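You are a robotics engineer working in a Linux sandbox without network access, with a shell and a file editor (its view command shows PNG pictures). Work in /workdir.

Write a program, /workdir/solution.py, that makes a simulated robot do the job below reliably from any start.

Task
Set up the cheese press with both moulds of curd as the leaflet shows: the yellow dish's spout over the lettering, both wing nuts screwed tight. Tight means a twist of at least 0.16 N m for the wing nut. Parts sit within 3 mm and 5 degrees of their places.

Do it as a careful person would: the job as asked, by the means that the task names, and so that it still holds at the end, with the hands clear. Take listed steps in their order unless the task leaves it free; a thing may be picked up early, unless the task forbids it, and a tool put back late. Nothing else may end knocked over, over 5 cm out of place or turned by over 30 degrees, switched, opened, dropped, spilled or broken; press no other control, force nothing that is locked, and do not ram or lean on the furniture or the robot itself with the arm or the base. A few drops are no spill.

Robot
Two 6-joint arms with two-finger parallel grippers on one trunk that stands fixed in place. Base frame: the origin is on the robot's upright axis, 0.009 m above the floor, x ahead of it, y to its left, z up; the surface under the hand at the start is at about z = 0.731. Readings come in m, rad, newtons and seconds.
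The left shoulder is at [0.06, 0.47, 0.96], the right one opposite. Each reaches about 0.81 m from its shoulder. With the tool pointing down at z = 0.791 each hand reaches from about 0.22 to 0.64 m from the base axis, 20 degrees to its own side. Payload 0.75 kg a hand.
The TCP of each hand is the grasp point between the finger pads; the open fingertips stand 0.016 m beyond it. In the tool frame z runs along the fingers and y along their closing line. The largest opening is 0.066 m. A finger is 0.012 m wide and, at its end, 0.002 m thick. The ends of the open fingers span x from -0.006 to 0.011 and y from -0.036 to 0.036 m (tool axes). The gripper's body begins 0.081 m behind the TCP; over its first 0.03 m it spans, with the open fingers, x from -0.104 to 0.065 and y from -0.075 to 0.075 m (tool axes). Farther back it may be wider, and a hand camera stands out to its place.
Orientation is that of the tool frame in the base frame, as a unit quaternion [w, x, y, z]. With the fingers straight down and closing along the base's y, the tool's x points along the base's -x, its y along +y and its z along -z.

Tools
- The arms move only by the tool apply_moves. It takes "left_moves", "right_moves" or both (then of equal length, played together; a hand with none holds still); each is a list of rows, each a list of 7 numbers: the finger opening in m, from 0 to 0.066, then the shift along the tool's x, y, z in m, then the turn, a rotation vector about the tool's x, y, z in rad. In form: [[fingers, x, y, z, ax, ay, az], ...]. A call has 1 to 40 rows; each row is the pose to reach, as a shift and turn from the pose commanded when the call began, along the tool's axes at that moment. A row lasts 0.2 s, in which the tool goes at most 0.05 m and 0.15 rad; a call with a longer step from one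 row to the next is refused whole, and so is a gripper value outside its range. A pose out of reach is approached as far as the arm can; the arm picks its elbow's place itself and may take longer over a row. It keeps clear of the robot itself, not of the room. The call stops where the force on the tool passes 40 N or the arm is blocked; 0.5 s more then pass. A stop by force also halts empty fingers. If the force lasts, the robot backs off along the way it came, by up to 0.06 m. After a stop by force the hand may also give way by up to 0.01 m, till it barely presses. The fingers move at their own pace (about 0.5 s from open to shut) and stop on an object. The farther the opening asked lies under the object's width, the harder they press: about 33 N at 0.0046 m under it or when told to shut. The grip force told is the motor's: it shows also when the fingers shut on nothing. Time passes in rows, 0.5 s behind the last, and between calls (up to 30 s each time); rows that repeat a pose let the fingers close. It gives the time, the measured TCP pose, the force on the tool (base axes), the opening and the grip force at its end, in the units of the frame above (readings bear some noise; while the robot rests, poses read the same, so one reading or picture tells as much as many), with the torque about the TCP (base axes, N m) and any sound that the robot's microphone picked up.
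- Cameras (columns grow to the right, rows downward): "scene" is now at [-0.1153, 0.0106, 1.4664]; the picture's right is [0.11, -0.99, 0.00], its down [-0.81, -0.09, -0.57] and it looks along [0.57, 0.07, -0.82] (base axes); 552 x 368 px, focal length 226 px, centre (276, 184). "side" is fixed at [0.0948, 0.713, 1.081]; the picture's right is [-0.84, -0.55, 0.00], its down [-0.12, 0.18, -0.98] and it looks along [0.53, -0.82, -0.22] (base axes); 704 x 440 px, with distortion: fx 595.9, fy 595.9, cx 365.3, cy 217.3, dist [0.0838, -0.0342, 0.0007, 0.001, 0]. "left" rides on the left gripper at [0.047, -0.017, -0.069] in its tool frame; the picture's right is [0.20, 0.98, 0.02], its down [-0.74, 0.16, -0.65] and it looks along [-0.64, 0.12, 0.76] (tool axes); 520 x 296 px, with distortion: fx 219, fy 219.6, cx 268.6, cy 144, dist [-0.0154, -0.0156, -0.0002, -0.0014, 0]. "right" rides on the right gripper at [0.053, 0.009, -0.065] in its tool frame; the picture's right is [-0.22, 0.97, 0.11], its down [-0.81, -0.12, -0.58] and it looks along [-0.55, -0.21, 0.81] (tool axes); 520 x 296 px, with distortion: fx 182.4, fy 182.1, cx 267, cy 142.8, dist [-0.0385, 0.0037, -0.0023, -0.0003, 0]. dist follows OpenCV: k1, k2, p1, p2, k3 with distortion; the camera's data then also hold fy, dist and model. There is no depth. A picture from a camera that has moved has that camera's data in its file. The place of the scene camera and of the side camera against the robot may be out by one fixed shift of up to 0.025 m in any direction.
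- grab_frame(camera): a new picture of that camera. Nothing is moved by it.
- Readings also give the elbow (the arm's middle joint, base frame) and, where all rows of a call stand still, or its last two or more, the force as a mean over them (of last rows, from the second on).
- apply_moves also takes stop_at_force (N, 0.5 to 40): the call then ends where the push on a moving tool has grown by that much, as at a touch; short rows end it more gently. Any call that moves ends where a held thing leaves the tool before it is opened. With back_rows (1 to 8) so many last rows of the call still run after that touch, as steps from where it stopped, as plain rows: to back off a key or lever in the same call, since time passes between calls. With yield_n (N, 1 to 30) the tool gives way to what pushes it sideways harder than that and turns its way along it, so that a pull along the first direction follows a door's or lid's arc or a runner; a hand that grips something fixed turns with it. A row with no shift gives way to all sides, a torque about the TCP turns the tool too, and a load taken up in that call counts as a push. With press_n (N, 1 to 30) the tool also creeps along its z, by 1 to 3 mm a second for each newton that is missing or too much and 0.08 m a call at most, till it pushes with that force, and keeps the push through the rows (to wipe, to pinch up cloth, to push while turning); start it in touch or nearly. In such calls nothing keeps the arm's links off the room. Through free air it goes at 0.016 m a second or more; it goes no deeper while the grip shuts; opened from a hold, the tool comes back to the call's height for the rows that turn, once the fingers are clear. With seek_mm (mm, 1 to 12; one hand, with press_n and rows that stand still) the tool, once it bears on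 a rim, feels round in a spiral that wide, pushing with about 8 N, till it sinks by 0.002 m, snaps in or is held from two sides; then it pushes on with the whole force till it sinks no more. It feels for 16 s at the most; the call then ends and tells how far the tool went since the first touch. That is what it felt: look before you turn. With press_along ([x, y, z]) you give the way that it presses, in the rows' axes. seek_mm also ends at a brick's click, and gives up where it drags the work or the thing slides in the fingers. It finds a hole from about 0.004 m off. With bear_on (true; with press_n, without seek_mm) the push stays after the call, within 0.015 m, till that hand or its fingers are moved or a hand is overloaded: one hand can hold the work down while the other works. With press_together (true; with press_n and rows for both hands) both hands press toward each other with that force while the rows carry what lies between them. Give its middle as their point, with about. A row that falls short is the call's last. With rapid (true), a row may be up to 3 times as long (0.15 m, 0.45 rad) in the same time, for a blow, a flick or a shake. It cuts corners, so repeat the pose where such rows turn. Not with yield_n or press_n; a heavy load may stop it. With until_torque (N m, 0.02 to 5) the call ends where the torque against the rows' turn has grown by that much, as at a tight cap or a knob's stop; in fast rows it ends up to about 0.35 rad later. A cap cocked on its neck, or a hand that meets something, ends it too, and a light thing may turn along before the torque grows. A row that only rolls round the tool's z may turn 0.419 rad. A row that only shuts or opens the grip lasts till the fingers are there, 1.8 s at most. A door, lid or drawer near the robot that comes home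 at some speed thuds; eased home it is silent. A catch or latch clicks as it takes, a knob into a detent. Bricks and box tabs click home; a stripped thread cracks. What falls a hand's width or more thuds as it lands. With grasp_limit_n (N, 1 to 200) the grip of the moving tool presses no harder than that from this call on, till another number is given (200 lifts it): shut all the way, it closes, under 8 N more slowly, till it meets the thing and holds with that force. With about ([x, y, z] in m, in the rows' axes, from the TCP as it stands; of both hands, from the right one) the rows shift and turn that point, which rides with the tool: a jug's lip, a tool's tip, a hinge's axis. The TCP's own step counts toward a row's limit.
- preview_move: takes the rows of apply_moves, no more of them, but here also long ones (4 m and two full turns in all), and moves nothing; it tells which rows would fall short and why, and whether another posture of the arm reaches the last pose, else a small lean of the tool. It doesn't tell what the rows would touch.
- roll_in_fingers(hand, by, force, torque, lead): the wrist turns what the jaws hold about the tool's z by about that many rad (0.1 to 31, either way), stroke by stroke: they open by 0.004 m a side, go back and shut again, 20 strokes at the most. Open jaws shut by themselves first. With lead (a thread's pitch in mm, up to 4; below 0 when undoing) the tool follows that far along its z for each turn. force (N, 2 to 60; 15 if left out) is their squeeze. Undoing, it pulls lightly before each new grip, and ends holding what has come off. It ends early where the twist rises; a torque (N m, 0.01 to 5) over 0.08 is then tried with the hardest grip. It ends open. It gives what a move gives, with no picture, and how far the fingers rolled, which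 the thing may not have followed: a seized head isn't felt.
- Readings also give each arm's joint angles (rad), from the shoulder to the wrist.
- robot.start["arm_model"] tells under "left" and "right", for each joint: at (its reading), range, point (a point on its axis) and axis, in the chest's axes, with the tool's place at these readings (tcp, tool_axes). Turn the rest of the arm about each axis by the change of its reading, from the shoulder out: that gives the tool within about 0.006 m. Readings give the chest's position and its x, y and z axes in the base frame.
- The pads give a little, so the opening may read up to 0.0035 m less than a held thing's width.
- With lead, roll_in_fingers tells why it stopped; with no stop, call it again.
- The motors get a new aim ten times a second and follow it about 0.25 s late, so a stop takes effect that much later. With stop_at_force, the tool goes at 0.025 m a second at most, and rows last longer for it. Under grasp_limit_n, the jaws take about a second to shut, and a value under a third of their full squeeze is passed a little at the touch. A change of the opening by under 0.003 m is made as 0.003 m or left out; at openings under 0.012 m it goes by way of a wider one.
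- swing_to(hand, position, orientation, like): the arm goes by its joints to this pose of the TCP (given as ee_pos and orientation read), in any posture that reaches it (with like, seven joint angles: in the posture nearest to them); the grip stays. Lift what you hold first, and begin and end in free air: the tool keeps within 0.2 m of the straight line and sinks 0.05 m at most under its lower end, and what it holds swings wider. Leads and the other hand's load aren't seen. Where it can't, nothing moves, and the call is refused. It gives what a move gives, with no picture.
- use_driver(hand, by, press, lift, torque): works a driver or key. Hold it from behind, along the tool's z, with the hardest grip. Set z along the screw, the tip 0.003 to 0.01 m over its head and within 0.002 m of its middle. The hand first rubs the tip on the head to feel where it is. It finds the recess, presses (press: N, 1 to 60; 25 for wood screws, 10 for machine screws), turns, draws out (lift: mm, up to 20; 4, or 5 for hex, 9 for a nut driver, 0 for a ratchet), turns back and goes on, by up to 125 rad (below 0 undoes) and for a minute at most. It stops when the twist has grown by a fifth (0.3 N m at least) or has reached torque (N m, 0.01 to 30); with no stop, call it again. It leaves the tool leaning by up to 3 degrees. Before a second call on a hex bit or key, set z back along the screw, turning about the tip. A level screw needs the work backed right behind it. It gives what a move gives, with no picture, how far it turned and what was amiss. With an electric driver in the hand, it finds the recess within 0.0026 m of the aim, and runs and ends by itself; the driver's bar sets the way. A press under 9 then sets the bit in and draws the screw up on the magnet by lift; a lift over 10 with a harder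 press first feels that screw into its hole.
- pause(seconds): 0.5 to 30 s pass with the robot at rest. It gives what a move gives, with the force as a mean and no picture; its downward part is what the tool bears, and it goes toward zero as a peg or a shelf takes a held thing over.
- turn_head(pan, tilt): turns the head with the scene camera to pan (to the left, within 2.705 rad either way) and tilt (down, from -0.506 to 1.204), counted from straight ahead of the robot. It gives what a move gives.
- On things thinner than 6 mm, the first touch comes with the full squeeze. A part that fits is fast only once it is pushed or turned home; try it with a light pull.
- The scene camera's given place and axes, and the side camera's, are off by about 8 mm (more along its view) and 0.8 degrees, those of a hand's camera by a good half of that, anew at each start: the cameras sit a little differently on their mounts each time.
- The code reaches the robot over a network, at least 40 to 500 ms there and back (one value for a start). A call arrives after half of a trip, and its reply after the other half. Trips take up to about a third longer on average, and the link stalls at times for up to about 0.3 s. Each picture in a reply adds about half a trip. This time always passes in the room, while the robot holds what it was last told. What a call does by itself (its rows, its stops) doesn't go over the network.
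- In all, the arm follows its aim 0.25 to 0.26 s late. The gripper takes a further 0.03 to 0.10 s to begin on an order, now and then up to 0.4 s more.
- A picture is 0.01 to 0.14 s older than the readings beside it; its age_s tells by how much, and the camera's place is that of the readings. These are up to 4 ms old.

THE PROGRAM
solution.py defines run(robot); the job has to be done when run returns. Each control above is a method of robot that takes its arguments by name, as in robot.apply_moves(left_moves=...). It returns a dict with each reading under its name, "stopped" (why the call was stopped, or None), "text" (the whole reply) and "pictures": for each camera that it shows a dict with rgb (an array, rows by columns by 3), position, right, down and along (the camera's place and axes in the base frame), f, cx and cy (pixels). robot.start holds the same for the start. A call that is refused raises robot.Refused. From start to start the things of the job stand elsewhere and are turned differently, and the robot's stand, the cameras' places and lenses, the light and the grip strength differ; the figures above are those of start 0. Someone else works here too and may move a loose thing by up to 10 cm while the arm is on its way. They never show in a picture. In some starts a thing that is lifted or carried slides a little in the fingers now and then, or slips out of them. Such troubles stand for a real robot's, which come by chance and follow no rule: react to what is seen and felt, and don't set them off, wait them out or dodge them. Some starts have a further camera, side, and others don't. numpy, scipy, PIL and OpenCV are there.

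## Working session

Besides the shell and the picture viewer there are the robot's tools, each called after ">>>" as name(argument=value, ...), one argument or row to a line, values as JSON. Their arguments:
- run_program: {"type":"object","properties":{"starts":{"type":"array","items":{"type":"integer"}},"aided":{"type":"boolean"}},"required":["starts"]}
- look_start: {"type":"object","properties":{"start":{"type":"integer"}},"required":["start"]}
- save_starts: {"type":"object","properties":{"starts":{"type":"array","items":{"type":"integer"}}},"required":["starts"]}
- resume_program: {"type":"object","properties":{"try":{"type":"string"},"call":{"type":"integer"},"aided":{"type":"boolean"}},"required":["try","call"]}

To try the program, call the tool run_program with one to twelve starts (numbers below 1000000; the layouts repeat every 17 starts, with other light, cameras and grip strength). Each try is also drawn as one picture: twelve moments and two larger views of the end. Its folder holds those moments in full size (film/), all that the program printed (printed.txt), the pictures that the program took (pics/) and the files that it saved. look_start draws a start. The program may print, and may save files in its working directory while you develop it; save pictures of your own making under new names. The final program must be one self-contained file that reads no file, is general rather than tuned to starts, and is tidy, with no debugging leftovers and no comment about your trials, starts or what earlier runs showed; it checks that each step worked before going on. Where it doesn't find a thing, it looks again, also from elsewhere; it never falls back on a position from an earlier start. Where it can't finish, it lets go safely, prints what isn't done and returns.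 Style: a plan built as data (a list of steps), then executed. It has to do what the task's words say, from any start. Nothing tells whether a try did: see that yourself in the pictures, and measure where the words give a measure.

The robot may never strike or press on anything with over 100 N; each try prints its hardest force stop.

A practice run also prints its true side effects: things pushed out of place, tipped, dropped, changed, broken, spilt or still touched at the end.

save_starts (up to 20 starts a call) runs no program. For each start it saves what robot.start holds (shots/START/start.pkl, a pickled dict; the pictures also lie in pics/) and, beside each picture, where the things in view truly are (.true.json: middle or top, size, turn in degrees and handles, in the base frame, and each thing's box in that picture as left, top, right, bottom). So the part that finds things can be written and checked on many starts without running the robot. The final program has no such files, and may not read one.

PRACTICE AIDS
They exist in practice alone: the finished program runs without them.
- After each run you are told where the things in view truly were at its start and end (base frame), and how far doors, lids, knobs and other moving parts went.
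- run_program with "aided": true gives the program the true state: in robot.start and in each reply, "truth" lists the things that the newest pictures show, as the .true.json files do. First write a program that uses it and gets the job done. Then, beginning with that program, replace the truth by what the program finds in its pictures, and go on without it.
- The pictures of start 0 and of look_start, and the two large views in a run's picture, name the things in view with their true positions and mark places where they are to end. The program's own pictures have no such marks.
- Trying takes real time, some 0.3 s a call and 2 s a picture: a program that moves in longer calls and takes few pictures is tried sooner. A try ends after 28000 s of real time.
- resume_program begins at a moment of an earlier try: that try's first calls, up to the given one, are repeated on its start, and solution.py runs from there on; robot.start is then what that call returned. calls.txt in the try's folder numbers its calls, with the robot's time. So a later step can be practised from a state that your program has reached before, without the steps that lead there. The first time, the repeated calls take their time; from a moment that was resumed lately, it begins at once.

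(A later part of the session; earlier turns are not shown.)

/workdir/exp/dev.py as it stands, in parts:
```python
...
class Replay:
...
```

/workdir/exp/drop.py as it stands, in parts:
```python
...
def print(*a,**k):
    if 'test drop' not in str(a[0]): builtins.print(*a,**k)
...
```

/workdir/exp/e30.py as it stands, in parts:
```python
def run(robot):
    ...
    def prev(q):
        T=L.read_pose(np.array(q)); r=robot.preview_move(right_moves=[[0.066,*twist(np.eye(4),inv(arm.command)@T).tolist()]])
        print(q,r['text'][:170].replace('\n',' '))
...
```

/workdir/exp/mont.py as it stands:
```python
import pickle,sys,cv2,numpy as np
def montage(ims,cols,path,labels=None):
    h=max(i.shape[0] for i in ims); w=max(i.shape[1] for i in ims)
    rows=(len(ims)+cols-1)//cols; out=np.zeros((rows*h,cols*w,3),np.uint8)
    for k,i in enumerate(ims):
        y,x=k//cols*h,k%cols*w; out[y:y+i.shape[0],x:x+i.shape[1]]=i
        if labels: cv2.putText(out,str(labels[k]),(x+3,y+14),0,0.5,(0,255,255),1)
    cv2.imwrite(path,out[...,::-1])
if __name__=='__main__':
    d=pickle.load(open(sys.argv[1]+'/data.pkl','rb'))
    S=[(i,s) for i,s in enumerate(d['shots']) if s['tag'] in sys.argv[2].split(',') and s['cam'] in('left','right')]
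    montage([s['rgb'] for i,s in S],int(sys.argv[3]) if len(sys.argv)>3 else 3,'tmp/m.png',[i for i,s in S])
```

```bash
cd /workdir/exp && awk '($1>=755 && $1<=777)' ../runs/042_start68/log.txt | cut -c1-420 | sed 's/apply_moves right//; s/right_moves//' | head -14; python - <<'EOF'
from dev import *
R=Replay('042_start68')
for n in range(759,778): r=R.tape[n]; print(n,r['right_joint angles'][-1],r['right_moment'][2],end=' | ')
EOF
```

```text
755  {'': 33, 'until_torque': 0.2} 1746.7 None [0.4794, -0.2135, 0.9293] [12.2, 6.7, -3.8] [-0.02, -0.19, 0.1] 0.0493 21.5 []
756  {'': 2} 1747.8 None [0.479, -0.2136, 0.9312] [2.2, 0.3, -0.9] [-0.04, 0.15, 0.01] 0.066 0.0 []
757  {'': 28} 1754.1 None [0.4812, -0.2086, 0.9476] [13.0, 7.4, -0.6] [-0.06, 0.0, -0.02] 0.066 0.1 []
759  {'': 4} 1756.5 None [0.4808, -0.2087, 0.9285] [2.0, 0.8, 4.8] [-0.14, 0.23, 0.0] 0.066 0.0 []
760  {'': 2} 1758.2 None [0.4811, -0.2088, 0.9286] [7.3, 3.9, 2.5] [-0.2, 0.28, -0.03] 0.0493 21.4 []
761  {'': 33, 'until_torque': 0.2} 1764.0 stopped in row 24 (right hand): the torque grew by the amount asked; the commanded pose is now the measured one [0.4809, -0.2125, 0.9285] [-3.8, -3.5, 0.0] [0.19, -0.16, -0.25] 0.0493 20.7 ['stopped in row 24 (right hand): the torque grew by the amount asked; the commanded pose is now the measured one']
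762 swing_to right {} 1765.0 None [0.481, -0.2125, 0.9286] [-1.0, -1.1, -1.3] [0.15, -0.11, 0.0] 0.0493 21.3 []
763  {'': 2} 1766.3 None [0.481, -0.2127, 0.9286] [-1.0, -0.2, -3.1] [0.23, -0.14, -0.01] 0.066 0.1 []
764  {'': 5} 1768.0 None [0.4834, -0.2141, 0.954] [-0.1, 0.7, -4.9] [0.07, -0.22, 0.03] 0.066 0.1 []
766  {'': 4} 1770.0 None [0.4821, -0.2127, 0.9304] [1.3, 1.2, 3.1] [-0.11, 0.19, -0.01] 0.066 0.0 []
767  {'': 2} 1771.6 None [0.4821, -0.2128, 0.9303] [-0.9, -0.7, -0.6] [0.18, -0.1, 0.03] 0.0493 20.5 []
768  {'': 11, 'until_torque': 0.2} 1772.8 stopped in row 3 (right hand): the torque grew by the amount asked; the commanded pose is now the measured one [0.4818, -0.2134, 0.9303] [-5.2, -2.9, -1.2] [0.11, -0.2, -0.31] 0.0493 20.8 ['stopped in row 3 (right hand): the torque grew by the amount asked; the commanded pose is now the measured one']
769 swing_to right {} 1773.7 None [0.4819, -0.2134, 0.9304] [7.4, 4.0, 0.5] [-0.14, 0.33, 0.01] 0.0493 21.3 []
770  {'': 2} 1774.8 None [0.4822, -0.2134, 0.9304] [5.6, 2.8, 0.3] [-0.07, 0.2, -0.06] 0.066 0.1 []
759 -0.73 0.0 | 760 -0.731 -0.03 | 761 1.485 -0.25 | 762 1.487 0.0 | 763 1.487 -0.01 | 764 1.482 0.03 | Traceback (most recent call last):
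  File "<stdin>", line 3, in <module>
KeyError: 'right_joint angles'
```

```bash
cd /workdir && ls && ls src && wc -l src/* && cat build.py && cat src/65_screwing.py
```

```text
build.py
exp
pics
runs
shots
solution.py
src
start0
tmp
00_geometry.py
10_shapes.py
20_vision.py
30_scene.py
35_swarm.py
40_arm.py
45_planning.py
50_eyes.py
60_handling.py
62_searching.py
65_screwing.py
70_job.py
   228 src/00_geometry.py
   264 src/10_shapes.py
   318 src/20_vision.py
   320 src/30_scene.py
   107 src/35_swarm.py
   154 src/40_arm.py
   299 src/45_planning.py
   150 src/50_eyes.py
   270 src/60_handling.py
   128 src/62_searching.py
   135 src/65_screwing.py
    90 src/70_job.py
  2463 total
"""build.py [extra files...]: concatenates src/*.py (+ extras, for experiments) into solution.py"""
import sys,glob
text=''.join(open(f).read().rstrip('\n')+'\n\n\n' for f in sorted(glob.glob('/workdir/src/*.py'))+sys.argv[1:]).rstrip('\n')+'\n'
compile(text,'solution.py','exec'); open('/workdir/solution.py','w').write(text); print(text.count('\n'),'lines')
# ------------------------------------------------------------------- screwing

PITCH = 1.25 * MM
TIGHT = 0.2    # rise of the twist, in N m, at which a stroke ends
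SPARE = 15 * DEG    # by how much the arc that the tool needs exceeds one stroke
# Places of the pads at a nut: millimetres out from the stud and up from the nut's foot.
WING_TIPS, ONE_WING, OVER_WINGS = np.array([(0, 16), (17, 15), (0, 36)])


def at_nut(nut, lean, angle, pinch):
    R = rz(angle) @ ry(lean) @ FINGERS_DOWN
    return pose(R, nut.at + rz(angle) @ (np.copysign(pinch[0], lean), 0, pinch[1]) * MM - R @ PAD)


class Spanner:
    """One arm that turns one nut about its stud, stroke by stroke, with a fixed lean.

    An upright tool makes half turns, holding the wings' tips. One that has to lean to
    reach the stud makes quarter turns, and pinches one wing on every other stroke.
    """

    def __init__(self, hands, nut):
        self.hands, self.eyes, self.scene, self.nut = hands, hands.eyes, hands.scene, nut
        cost, self.arm, self.lean, self.stroke, low = min(self.options(), key=lambda way: way[0])
        if cost >= NEVER:
            raise Setback("no arm can turn the nut")
        self.end, self.high = low + SPARE / 2, low + self.stroke + SPARE
        self.angle = self.home = None

    def options(self):
        angles = np.arange(0, 360, 5) * DEG
        for arm, lean in product(self.hands.arms, np.arange(-55, 56, 5) * DEG):
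            beyond = rz(arm.linkage.bearing(self.nut.at))[:, 0] * 8 * MM - 8 * MM * UP
            tools = np.array([shifted(at_nut(self.nut, lean, angle, WING_TIPS), beyond)
                              for angle in angles])
            costs = self.hands.planner.strain(arm, tools, 0.03)
            for index in np.flatnonzero(costs < NEVER):
                balls = np.r_[carried(tools[index], GRIPPER_BALLS),
                              link_balls(arm.linkage, arm.linkage.solve(tools[index]))]
                costs[index] += NEVER * (self.scene.gaps(balls).min() < 0.008)
            for stroke, toil in ((np.pi, 0), (np.pi / 2, 4)):
                count = round((stroke + SPARE) / angles[1]) + 1
                worst = np.max([np.roll(costs, -index) for index in range(count)], 0)
                yield worst.min() + toil, arm, lean, stroke, angles[worst.argmin()]

    def tool(self, angle, pinch):
        return at_nut(self.nut, self.lean, angle, pinch)

    def next_grip(self):
        """The angle and pinch from which the wings allow the longest stroke."""
        across = heading(self.nut.T) + np.pi / 2
        angle = self.high - (self.high - across) % self.stroke
        return angle, WING_TIPS if abs(wrap(angle - across, np.pi)) < 0.1 else ONE_WING

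    def hover(self):
        """Rise and turn back to where the next stroke begins."""
        angle, _ = self.next_grip()
        tools = line(self.arm.T, self.tool(self.angle, OVER_WINGS), 0.01, 0.1)
        tools += [self.tool(between, OVER_WINGS) for between in
                  np.linspace(self.angle, angle, int(abs(angle - self.angle) / 0.13) + 2)[1:]]
        self.arm.follow(self.arm.joints(np.array(tools)))
        self.angle = angle

    def look(self):
        """Find the nut and its wings; tell how far it stands over the beam."""
        nut, scene = self.nut, self.scene
        nut.T = before = pose(righted(nut.T), nut.at)
        guesses = [nut.T @ pose(rz(angle * DEG)) for angle in range(30, 180, 30)]
        seen, found = self.eyes.locate([self.arm], nut, ON_STUD, guesses), nut.T
        if seen < 0.4:
            nut.T = before
            if self.eyes.inspect([self.arm], nut) < 0.2:
                scene.lose(nut)
            raise Setback("lost sight of the nut")
        scene.move_press(shifted(scene.base.T, twist(before, found)[:3] * (1, 1, 0)))
        nut.T = found
        self.eyes.inspect([self.arm], nut)
        return scene.seated["beam", 0].local(nut.at)[2] - BEAM_TOP * MM

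    def approach(self):
        self.hands.park(self.hands.planner.other(self.arm))
        self.arm.opening, (self.angle, _) = OPEN, self.next_grip()
        self.hands.go(self.arm, self.arm.joints(self.tool(self.angle, OVER_WINGS)))
        gap = self.look()
        self.home = self.nut.at
        return gap

    def take(self):
        """Grip the wings; tell whether the fingers have met them."""
        angle, pinch = self.next_grip()
        if abs(angle - self.angle) > SPARE:
            self.hover()
        self.angle = angle
        self.arm.reach(self.tool(angle, pinch), 3.5 * MM)
        return self.arm.grip(0) > MM

    def turn(self):
        """Make one stroke, easing the press back to its place; tell if the twist stopped it."""
        arm, nut, start, by = self.arm, self.nut, self.arm.T, self.angle - self.end
        drift = np.clip(0.7 * (self.home - nut.at), -2.5 * MM, 2.5 * MM)
        drift[2] = -PITCH * by / (2 * np.pi)
        tools = [shifted(turned(start, rz(-share * by), nut.at), share * drift)
                 for share in np.linspace(0, 1, int(by / 0.1) + 2)[1:]]
        try:
            arm.follow(arm.joints(np.array(tools)), free=False, until_torque=TIGHT)
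            resisted = False
        except Stopped as stop:
            resisted = "torque" in str(stop)
        by = np.pi / 2 - wrap(heading(arm.T) - heading(start) + np.pi / 2)
        self.angle -= by
        nut.T = nut.T @ pose(rz(-by))
        return resisted

    def wings(self):
        return heading(self.nut.T) - heading(self.scene.base.T)

    def tighten(self):
        """Turn the nut till it is down on the beam and has withstood three strokes running."""
        down = max(6.5 * MM, self.approach() - 3.5 * MM)
        withstood = []    # for each such stroke, whether the twist ended it
        for _ in range(50):
            gripped, start, wings = self.take(), self.angle, self.wings()
            felt = gripped and self.turn()
            stroke = start - self.angle
            self.arm.grip(OPEN)
            self.hover()
            gap = self.look()
            lag = abs(wrap(stroke + self.wings() - wings, np.pi))
            if stroke - lag > 25 * DEG:
                withstood.clear()
            if felt or lag > 15 * DEG:
                withstood.append(felt)
            if gap < down and len(withstood) >= 3 and any(withstood):
                return
        raise Setback("the nut does not get tight")
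```

```bash
cd /workdir && cat src/70_job.py && cat src/40_arm.py
```

```text
# ------------------------------------------------------------------------ job

ATTEMPTS = 12
LEFT, MIDDLE, RIGHT = -1, 0, 1


@dataclass(frozen=True)
class Step:
    words: str
    action: str
    place: tuple = ()


def build_plan():
    def on_both_sides(words, action, kind):
        return [Step(words.format(name), action, (kind, side))
                for name, side in (("left", LEFT), ("right", RIGHT))]

    return [
        Step("find the press and its parts", "survey"),
        Step("put the dish on the base, spout over the lettering", "seat", ("dish", MIDDLE)),
        *on_both_sides("stand the {} mould in the dish", "seat", "mould"),
        *on_both_sides("put a follower on the {} curd", "seat", "follower"),
        Step("lower the beam over the studs", "seat", ("beam", MIDDLE)),
        *on_both_sides("put a wing nut on the {} stud", "seat", "nut"),
        *on_both_sides("screw the {} wing nut tight", "tighten", "nut"),
        Step("take the hands away", "withdraw"),
    ]


class Job:
    """Executes a plan; an action returns only after it has seen or felt that it worked."""

    def __init__(self, robot):
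        machine = Machine(robot)
        self.eyes = Eyes(machine, [Arm(machine, side) for side in SIDES])
        self.hands = self.searcher = None
        self.done, self.failures = set(), Counter()
        self.setbacks = 0    # since the last step that worked

    def survey(self):
        if self.hands is None:
            views = self.eyes.survey(pan=-0.1 + 0.25 * np.sin(2 * self.setbacks))
            self.hands = Hands(self.eyes)
            self.searcher = Searcher(self.hands)
            self.searcher.read_lettering(views)

    def seat(self, kind, side):
        self.searcher.take_stock(thorough=self.setbacks > 0)
        self.hands.fit(kind, side)

    def tighten(self, kind, side):
        self.searcher.take_stock(thorough=self.setbacks > 0)
        Spanner(self.hands, self.hands.scene.seated[kind, side]).tighten()

    def withdraw(self):
        self.hands.park_both()

    def pending(self, plan):
        return [step for step in plan if step not in self.done
                or step.place and step.place not in self.hands.scene.seated]

    def attempt(self, step):
        try:
            getattr(self, step.action)(*step.place)
        except (Setback, ValueError, cv2.error) as setback:
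            print(f"Could not {step.words}: {setback}.")
            self.failures[step] += 1
            self.setbacks += 1
            if self.hands:
                self.hands.recover()
        else:
            self.done.add(step)
            self.setbacks = 0

    def execute(self, plan):
        while (steps := self.pending(plan)) and self.failures[steps[0]] < ATTEMPTS:
            self.attempt(steps[0])
        if steps and self.hands:
            with suppress(Setback):
                self.withdraw()
        return steps


def run(robot):
    undone = Job(robot).execute(build_plan())
    if undone:
        print("Not done:", "; ".join(step.words for step in undone))
    else:
        print("The press is set up and both wing nuts are tight.")
# ----------------------------------------------------------------------- arms

class Machine:
    """The robot, with its newest readings."""

    def __init__(self, robot):
        self.robot, self.readings = robot, dict(robot.start)
        self.pictures = {}    # those taken since the last move

    def call(self, control, **arguments):
        try:
            reply = getattr(self.robot, control)(**arguments)
        except self.robot.Refused as refusal:
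            raise Setback(f"{control} was refused: {refusal}") from refusal
        self.readings.update(reply)
        self.pictures = {**self.pictures, **reply["pictures"]} if control == "grab_frame" else {}
        return reply

    def picture(self, camera):
        if camera not in self.pictures:
            self.call("grab_frame", camera=camera)
        return self.pictures[camera]


class Arm:
    """Moves one soft arm to true poses, leading each joint by its friction and sag."""

    FRICTION = np.array([2, 13, 8, 3, 4, 4]) * 1e-3
    SAG = np.array([0, 41, 21, 30, 30, 0]) * 1e-3
    load = hold = None    # the part in the fingers, and its pose in the tool's axes

    def __init__(self, machine, side):
        self.machine, self.side, self.linkage = machine, side, Linkage(side)
        self.command = self.stance().reading
        self.opening = OPEN
        self.friction, self.trim = self.FRICTION, np.zeros(6)

    def read(self, name):
        return np.array(self.machine.readings[f"{self.side}_{name}"])

    def stance(self):
        R = Rotation.from_quat(np.roll(self.read("orientation"), -1)).as_matrix()
        return Stance(self.linkage, np.delete(self.read("joint angles"), 2) * self.linkage.signs,
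                      pose(R, self.read("ee_pos")), float(self.read("grip_width")))

    @property
    def T(self):
        return self.stance().T

    @property
    def q(self):
        stance = self.stance()
        exact = self.linkage.solve(stance.T)
        return exact if np.abs(exact - stance.q).max() < 0.05 else stance.q

    def balls(self):
        stance = self.stance()
        return np.r_[stance.balls(), carried(stance.T, hand_balls(stance.width)[::5])]

    def joints(self, T):
        q = self.linkage.solve(T)
        if np.min(leeway(q)) < 0:
            raise Setback(f"out of the {self.side} arm's reach")
        return q

    def led(self, q, sense):
        """The pose to command for joints that are to arrive from these directions."""
        axes, points, tool = self.linkage.chain(q)
        lever = (np.cross((points[3] + tool[:3, 3]) / 2 - points, UP) * axes).sum(1)
        aim = q + sense * self.friction + lever * self.SAG + self.trim
        return self.linkage.read_pose(aim)

    def play(self, commands, **options):
        for first in range(0, len(commands), 40):
            batch = commands[first:first + 40]
            rows = [[float(self.opening), *twist(np.eye(4), inv(self.command) @ T).tolist()]
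                    for T in batch]
            reply = self.machine.call("apply_moves", **{f"{self.side}_moves": rows}, **options)
            self.command = batch[-1]
            if self.load:
                self.load.T = self.T @ self.hold
            if reply["stopped"]:
                self.steady()
                raise Stopped(f"the {self.side} arm was stopped: {reply['stopped']}")

    def follow(self, path, free=True, **options):
        """Pass through joint readings, one a row. In free air the miss trims later leads."""
        commands, sense = [self.command], 0
        for before, q in zip([self.q, *path], path):
            sense = np.clip(sense + (q - before) / 1.2e-3, -1, 1)
            commands += line(commands[-1], self.led(q, sense), 0.048, 0.145)
        self.play(commands[1:] + commands[-1:], **options)
        miss = path[-1] - self.q
        worst = np.abs(miss).max()
        if free:
            change = 0.25 * miss / max(1, worst / 0.02)
            self.trim = np.clip(self.trim + change, -0.02, 0.02)
            self.friction = np.clip(self.friction + change * sense, 0, 2 * self.FRICTION)
        if worst > (0.03 if free else 0.1):
            self.steady()

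    def glide(self, end, step=0.015, free=True):
        """Go to a pose along a straight line."""
        self.follow(self.joints(np.array(line(self.T, end, step, min(0.11, 12 * step)))), free)

    def travel(self, route):
        """Go from each of these joint readings to the next by the joints' straight way."""
        path = []
        for start, end in zip(route, route[1:]):
            tools = [self.linkage.read_pose(q) for q in np.linspace(start, end, 11)]
            steps = np.array([twist(*pair) for pair in zip(tools, tools[1:])])
            rows = 10 * max(norm(steps[:, :3]).max() / 0.028, norm(steps[:, 3:]).max() / 0.11)
            path += list(np.linspace(start, end, int(np.ceil(rows)) + 1)[1:])
        self.follow(path or route[-1:])

    def reach(self, T, tolerance=1.5 * MM):
        for step in (0.008, 0.004, 0.004):
            self.glide(T, step)
            if norm(twist(self.T, T)[:3]) < tolerance:
                break

    def rise(self, distance, way=UP):
        """Go up along a straight line, as much of this distance as the arm reaches."""
        path = self.linkage.solve(np.array(line(self.T, shifted(self.T, distance * way), 0.007, 1)))
        usable = np.logical_and.accumulate(leeway(path) > -0.05)
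        if usable.any():
            self.follow(path[usable])

    def feel_down(self, end, step, sway=0.0):
        """Sink straight onto a pose while the wrist sways the tool about, to find a way in."""
        over = shifted(end, (self.T[2, 3] - end[2, 3]) * UP)
        path = self.joints(np.array(line(over, end, step, 1)))
        rows = np.arange(len(path))[::-1, None]
        path[:, 3:] += sway / HAND * np.sin(rows * (1.15, 0.8, 0.5)) * np.minimum(rows / 4, 1)
        self.follow(path, free=False)

    def swing(self, q):
        """Go by the robot's own path, which also makes its commanded pose known."""
        T = self.led(q, np.sign(q - self.q))
        self.machine.call("swing_to", hand=self.side, position=T[:3, 3].tolist(),
                          orientation=np.roll(Rotation.from_matrix(T[:3, :3]).as_quat(), 1).tolist(),
                          like=np.insert(q * self.linkage.signs, 2, 0).tolist())
        self.command = T

    def steady(self):
        """Make the commanded pose known again after a move that was stopped or fell short."""
        self.command = self.stance().reading
        with suppress(Setback):
            self.swing(self.q)

    def grip(self, opening, sink=0.0):
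        self.opening = np.clip(opening, 0, OPEN)
        self.play([shifted(self.led(self.q, 0), -sink * UP)] * 2)
        return self.stance().width
```

```bash
cd /workdir && cat src/60_handling.py && cat src/62_searching.py
```

```text
# ------------------------------------------------------------------- handling

# Where each kind belongs, in millimetres of the kind that guides it: distance from the middle,
# height at rest, height at which the guide begins, and the heights under which all of its foot
# is seen when it has entered and when it rests.
SEATS = {
    "dish": ("base", 0, DECK, RAIL_TOP, 39, 37.8),
    "mould": ("dish", RING_X, DISH_FLOOR, RING_TOP, 8.3, 8),
    "follower": ("mould", 0, CURD_TOP, MOULD_TOP, 67, 58),
    "beam": ("base", 0, DECK + DISH_FLOOR + CURD_TOP + FOLLOWER_TOP, STUD_TOP, 172, 144.5),
    "nut": ("base", STUD_X, STUD_TOP - 5, STUD_TOP, 172.6, 172.6),
}


class Seat:
    """One place on the press; side is -1 on the left, 1 on the right and 0 in the middle."""

    def __init__(self, scene, kind, side):
        guide, x, self.rest, self.entry, self.entered, self.rested = SEATS[kind]
        self.guide = scene.seated.get((guide, side)) or scene.seated[guide, 0]
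        self.kind, self.x = kind, side * x
        self.rise = max(HOVER, (self.entry - self.rest + 20) * MM)

    def point(self, height):
        return self.guide.spot(self.x, 0, height)

    def goals(self):
        turns = np.arange(0, 180, 15) * DEG if self.kind == "nut" else [0]
        return [pose(righted(self.guide.T) @ rz(turn), self.point(self.rest)) for turn in turns]

    def turn(self, part):
        """How far the part has yet to turn about the upright."""
        period = KEYED.get(self.kind)
        return wrap(heading(self.guide.T) - heading(part.T), period) if period else 0.0

    def pose(self, part, height):
        return pose(rz(self.turn(part)) @ righted(part.T), self.point(height))

    def miss(self, part):
        return norm((part.at - self.point(self.rest))[:2]) + 0.1 * abs(self.turn(part))

    def height(self, part):
        return self.guide.local(part.world(part.shape.foot))[:, 2].max() / MM

    def holds(self, part):
        play = self.rested - self.rest + 2.5
        return self.rest - 6 < self.height(part) < self.rested and self.miss(part) < play * MM

    def settle(self, part):
        """Take the height and level of a seated part from its seat."""
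        relative = inv(self.guide.T) @ part.T
        place = np.array([self.x, 0, self.rest]) * MM * part.gauge.scale
        place[:2] += np.clip(relative[:2, 3] - place[:2], -1.2 * MM, 1.2 * MM)
        part.T = self.guide.T @ pose(righted(relative), place)


class Hands:
    """Takes parts up and puts them in their seats."""

    def __init__(self, eyes):
        self.eyes, self.scene, self.arms = eyes, eyes.scene, eyes.arms
        self.planner = Planner(self.scene, self.arms)

    def go(self, arm, q):
        if np.abs(arm.q - q).max() > 0.03:
            arm.travel(self.planner.route(arm, q))

    def park(self, arm):
        self.go(arm, station(arm, *PARK))

    def park_both(self):
        with suppress(Setback):
            self.park(self.arms[1])
        for arm in self.arms:
            self.park(arm)

    def look_at(self, arm, target, distances, cost):
        arm.opening = OPEN
        self.go(arm, self.planner.viewpoint(arm, target, distances, cost))
        return self.eyes.view(arm)

    def observe(self, arm, part, seat):
        """Bring the other hand's camera to where this one works; give the arms that see it."""
        helper, target = self.planner.other(arm), seat.point(seat.entry + 8)
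        if part.kind == "beam":
            target = max((seat.guide.spot(x, 0, seat.entry) for x in (-STUD_X, STUD_X)),
                         key=lambda stud: stud @ arm.T[:3, 0])
        with suppress(Setback):
            self.look_at(helper, target, (0.13, 0.17, 0.22, 0.3),
                         self.eyes.doubt(arm, helper, part, seat.guide))
            return [arm, helper]
        return [arm]

    def pick(self, part, move):
        arm, relative = move.arm, inv(part.T) @ move.tool
        self.park(self.planner.other(arm))
        arm.opening = move.grasp.opening
        self.go(arm, arm.joints(shifted(move.tool, HOVER * move.lead)))
        for height in (0.55 * HOVER, 0):
            before = part.T
            if self.eyes.locate([arm], part, RESTING) < 0.4:
                part.T = before
                self.scene.lose(part)
                raise Setback(f"the {part.kind} is no longer where it was")
            if norm(part.at - before[:3, 3]) > 0.01:
                raise Setback(f"the {part.kind} has shifted")
            arm.reach(shifted(part.T @ relative, height * move.lead))
        wedge = abs(relative[2, 1]) * (part.kind == "beam")    # slanting pads would ride up
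        width = arm.grip(0, sink=0.025 * wedge)
        if width < MM or not -7 * MM < width - move.grasp.width < 9 * MM:
            raise Setback(f"the fingers missed the {part.kind}")
        arm.load, arm.hold = part, inv(arm.T) @ part.T
        arm.rise(HOVER, self.planner.way_out(arm))
        self.check_hold([arm])

    def check_hold(self, watchers):
        """See how the first arm's load sits in the fingers, where it may have slid or swung."""
        arm = watchers[0]
        part, tool = arm.load, arm.T
        pad, closing, across = apply(tool, PAD), tool[:3, 1], part.T[:3, 1]
        rolls = [np.eye(3)]
        if part.kind == "beam":    # it tends to turn its faces square to the pads
            rolls.append(rot(0.7 * np.cross(across, closing) * (across @ closing)))
        guesses = [shifted(turned(part.T, rot(closing * angle * DEG) @ roll, pad), -slide * MM * UP)
                   for angle, slide in ((0, 5), (10, 0), (-10, 0), (0, 10), (22, 3), (-22, 3))
                   for roll in rolls]
        slack = np.maximum(GRIPPED, spread(0.08 * norm(pad - part.middle), 0))
        if self.eyes.locate(watchers, part, slack, guesses) < 0.3:
            part.T = tool @ arm.hold
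            raise Setback(f"cannot see the {part.kind} in the fingers")
        arm.hold = inv(tool) @ part.T

    def watch(self, watchers):
        """Place the first arm's load against the press."""
        part = watchers[0].load
        if self.eyes.inspect(watchers, part) < (0.8 if part.kind == "beam" else 0.5):
            self.check_hold(watchers)
            self.eyes.inspect(watchers, part)

    def check_curd(self, watchers, part):
        """Notice a mould that was found again upside down, which its outline hardly shows."""
        if part.kind == "mould" and part.kind in self.scene.last_seen:
            views, curd = [self.eyes.view(arm) for arm in watchers], Part("curd", part.T, part.gauge)
            if extent(views, curd, [part]) > 20 and likeness(views, [curd], [part]) < 0.22:
                part.T = part.flipped(part.T[:3, 0])
                watchers[0].hold = inv(watchers[0].T) @ part.T
                raise Setback("the mould is upside down")

    def carry(self, arm, goals, rise):
        """Bring the load over the easiest of these poses, and give that pose."""
        grasp = Grasp(inv(arm.hold), arm.stance().width)
        _, tool = self.planner.hold(arm, grasp, arm.load, goals, rise, RESERVE)
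        if tool is None:
            raise Setback(f"the {arm.load.kind} sits too awkwardly in the fingers")
        goal = tool @ arm.hold
        self.go(arm, arm.joints(shifted(tool, rise * UP)))
        self.check_hold([arm])
        return goal

    def release(self, arm, rise):
        arm.load = None
        arm.grip(arm.stance().width + 0.014)
        arm.rise(rise)

    def set_down(self, arm, spots):
        spot = self.carry(arm, spots, HOVER)
        arm.feel_down(shifted(spot, -2 * MM * UP) @ inv(arm.hold), 3 * MM)
        self.release(arm, HOVER)

    def enter(self, watchers, seat, sway):
        """Line the load up over its seat and ease it in; tell whether it has entered."""
        arm, part = watchers[0], watchers[0].load
        for _ in range(3):
            arm.reach(seat.pose(part, seat.entry + 5) @ inv(arm.hold), 2 * MM)
            self.watch(watchers)
            if seat.miss(part) < 2.5 * MM:
                break
        arm.feel_down(seat.pose(part, seat.entry - 8) @ inv(arm.hold), 0.5 * MM, sway)
        self.watch(watchers)
        return seat.height(part) < seat.entered

    def slide_home(self, watchers, seat):
        """Lower the load along its guide; where it binds, ease it back and level it."""
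        arm, part = watchers[0], watchers[0].load
        for sway in np.array([0.5, 1, 1.5, 1, 2]) * MM:
            arm.feel_down(seat.pose(part, seat.rest - 3) @ inv(arm.hold), 1.5 * MM, sway)
            self.watch(watchers)
            if seat.height(part) < seat.rested + 1:
                return
            arm.glide(seat.pose(part, seat.height(part) + 2) @ inv(arm.hold), 2 * MM, free=False)

    def insert(self, arm, seat):
        part = arm.load
        self.carry(arm, seat.goals(), seat.rise)
        arm.glide(seat.pose(part, seat.entry + 14) @ inv(arm.hold), 0.005)
        watchers = self.observe(arm, part, seat)
        for sway in np.array([1, 1.5, 2.2] * 2) * MM:
            self.watch(watchers)
            self.check_curd(watchers, part)
            if self.enter(watchers, seat, sway):
                break
            arm.glide(shifted(arm.T, 0.012 * UP), 0.004)
        else:
            raise Setback(f"the {part.kind} does not go in")
        if seat.entry - seat.rest > 8:
            self.slide_home(watchers, seat)
        self.release(arm, HOVER)
        self.check_seat(watchers, part, seat)

    def check_seat(self, watchers, part, seat):
        """Accept a part that is seen in its seat, or that looks no worse when placed there."""
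        seen, found = self.eyes.inspect(watchers, part), part.T
        if seen < 0.35 or not seat.holds(part):
            part.T = seat.pose(part, seat.rest)
            if self.eyes.inspect(watchers, part) < max(seen - 0.01, 0.35) or not seat.holds(part):
                part.T = found
                self.eyes.locate(watchers, part, GRIPPED)
                raise Setback(f"the {part.kind} does not sit right")
        self.check_curd(watchers, part)
        seat.settle(part)

    def fit(self, kind, side):
        """Move a loose part of this kind to its seat, by way of a resting place if need be."""
        scene, seat = self.scene, Seat(self.scene, kind, side)
        if not scene.loose(kind):
            raise Setback(f"cannot find a {kind}")
        part = max(scene.loose(kind), key=lambda part: (
            seat.miss(part) < 0.04, side * scene.base.local(part.at)[0]))
        for _ in range(4):
            move = self.planner.transfer(part, seat.goals(), seat.rise)
            self.pick(part, move)
            if move.stopover is None:
                self.insert(move.arm, seat)
                scene.seated[kind, side] = part
                self.planner.tried.clear()
                return
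            self.set_down(move.arm, [move.stopover])
        raise Setback(f"found no good grasp on the {kind}")

    def set_aside(self, arm):
        arm.rise(HOVER)
        with suppress(Setback):
            self.park(self.planner.other(arm))
        self.set_down(arm, self.planner.resting_places(arm.load))

    def lower(self, arm):
        """Let the load down onto whatever is under it."""
        gap, tool = self.planner.clearance(arm), arm.T
        with suppress(Setback):
            while gap(arm.joints(shifted(tool, -3 * MM * UP))) > 0:
                tool = shifted(tool, -3 * MM * UP)
        with suppress(Setback):
            arm.glide(tool, 0.004, free=False)
        self.release(arm, HOVER)

    def recover(self):
        """Leave both hands empty and in free air after a setback."""
        for arm in self.arms:
            for put_away in (self.set_aside, self.set_aside, self.lower):
                with suppress(Setback):
                    if arm.load and arm.grip(0) < MM:
                        self.scene.lose(arm.load)
                        arm.load = None
                    if arm.load:
                        put_away(arm)
            with suppress(Setback):
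                if arm.opening == 0:
                    self.release(arm, HOVER)
                elif self.planner.clearance(arm)(arm.q) < 0.01:
                    arm.rise(HOVER)
# ------------------------------------------------------------------ searching

class Searcher:
    """Notices what has moved or is missing, and looks for it from new places."""

    def __init__(self, hands):
        self.hands, self.eyes, self.scene = hands, hands.eyes, hands.scene
        self.lookouts = []    # where the cameras have looked from so far
        self.sought = []    # the kinds that the last search did not find

    def glimpses(self, target, count, distances=(0.26, 0.32, 0.4), part=None):
        """Pictures of a place from new directions: from above, or where a part there shows best."""
        hands, scene, views = self.hands, self.scene, []
        arm = hands.arms[int(target[1] < 0)]

        def cost(camera):
            sameness = sum(3 * np.exp(-(norm(camera[:3, 3] - lookout) / distances[0] / 0.6) ** 2)
                           for lookout in self.lookouts[-12:])
            if part is None:
                return sameness + 5 * camera[2, 2]
            shown = extent([self.eyes.blanks[arm].moved(camera)], part, scene.parts)
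            return sameness - 10 * np.log(shown + 1)

        for _ in range(count):
            with suppress(Setback):
                hands.park(hands.planner.other(arm))
                view = hands.look_at(arm, target, distances, cost)
                adjust([view], [scene.board, *scene.parts], [anchor(view, WAVERING)], FINE, scene.parts)
                views.append(view)
                self.lookouts.append(view.at)
        return views

    def read_lettering(self, views):
        """Take the base to face away if its near face, seen closely, bears no lettering."""
        base = self.scene.base
        if not self.scene.lettering(views) > 0.2:
            close = self.hands.look_at(
                self.hands.arms[int(base.at[1] < 0)], base.spot(0, -64, 15), (0.17, 0.22, 0.3),
                lambda camera: -20 * camera[:3, 2] @ base.T[:3, 1])
            if self.scene.lettering([close]) < 0.08:
                base.T = base.T @ pose(rz(np.pi))

    def has_changed(self, overview, part):
        """Whether the head, which saw the part well at the survey, no longer sees it there."""
        earlier, blockers = self.eyes.head.moved(overview.T), self.scene.parts
        earlier.clear &= overview.clear
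        then = likeness([earlier], [part], blockers)
        return then > 0.35 and likeness([overview], [part], blockers) < 0.45 * then

    def find_press(self, overview):
        """Follow the press if the head sees it clearly better at another place."""
        scene, base = self.scene, self.scene.base
        before = {part: part.T for part in scene.parts}
        turns = [Part("base", pose(rz(heading(base.T) + angle * DEG)), scene.gauge)
                 for angle in range(-40, 41, 2)]
        sweep = Sweep([overview], around(base.at, 0.14), level(scene.board.at[2]), 4 * MM)
        best, found = likeness([overview], scene.seated.values(), scene.parts) + 0.2, before
        for guess in [base, *sweep.best(turns, 5)]:
            scene.move_press(guess.T)
            score = scene.fit_press([overview], FINE)
            if score > best:
                best, found = score, {part: part.T for part in scene.parts}
            put_back(before)
        if found is not before:
            put_back(found)
            scene.fit_press(self.glimpses(base.at, 2), COARSE)

    def examine(self, guesses, views):
        """Look closely at the likeliest places; give each part found there, with its certainty."""
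        scene, visited = self.scene, []
        for guess in guesses:
            if len(visited) < 3 and all(norm(guess.middle - place) > 0.05 for place in visited):
                visited.append(guess.middle)
                close = self.glimpses(guess.middle, 3, (0.15, 0.19, 0.24, 0.32), guess)
                swarm = Swarm(scene, close + views[:5], guess.kind, guess.middle, 0.03)
                part = swarm.guesses([guess])[0]
                yield likeness(swarm.views[:3], [part], scene.parts) - CONVINCING[part.kind], part

    def search_near(self, kind, overview, place):
        scene = self.scene
        views = [overview, *self.glimpses(np.r_[place[:2], scene.board.at[2]], 4)]
        swarm = Swarm(scene, views, kind, place, 0.19)
        return self.examine((guess for guess in swarm.guesses() if scene.may_rest(guess)
                             and likeness(swarm.views, [guess], scene.parts) > CONVINCING[kind] / 2), views)

    def search_table(self, kind, overview):
        scene, views = self.scene, [overview]
        for y, x in product((0.42, 0.15, -0.15, -0.42), (0.38, 0.62)):
            views += self.glimpses(scene.board.at * (0, 0.5, 1) + (x, y, 0), 2)
        guesses = [scene.search(kind, views, scene.area() + (-0.08, 0.08), rests)
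                   for rests in (RESTS, TOPPLED)]
        return self.examine(filter(None, guesses), [overview])

    def sightings(self, kind, overview):
        if kind in self.scene.last_seen:
            yield from self.search_near(kind, overview, self.scene.last_seen[kind])
        yield from self.search_table(kind, overview)
        yield from self.search_near(kind, overview, self.scene.base.at)

    def look_for(self, kind, overview):
        """Search till a part of this kind is clearly seen; failing that, take the likeliest."""
        best, found = -0.1, None
        for certainty, part in self.sightings(kind, overview):
            if certainty > best:
                best, found = certainty, part
            if best > 0.06:
                break
        if found:
            if kind == "beam" and found.T[2, 2] < 0:    # it fits either way up
                found.T = found.flipped(found.T[:3, 0])
            self.scene.lay_flat(found)
            self.scene.parts.append(found)

    def take_stock(self, thorough):
        """Bring the scene up to date; if thorough, the arms get out of the picture first."""
        scene = self.scene
        if thorough:
            self.hands.park_both()
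        overview = self.eyes.overview()
        if thorough:
            self.find_press(overview)
        for part in scene.loose():
            if self.has_changed(overview, part):
                scene.lose(part)
        for kind in scene.missing():
            if thorough or kind not in self.sought:
                self.look_for(kind, overview)
        self.sought = scene.missing()
```

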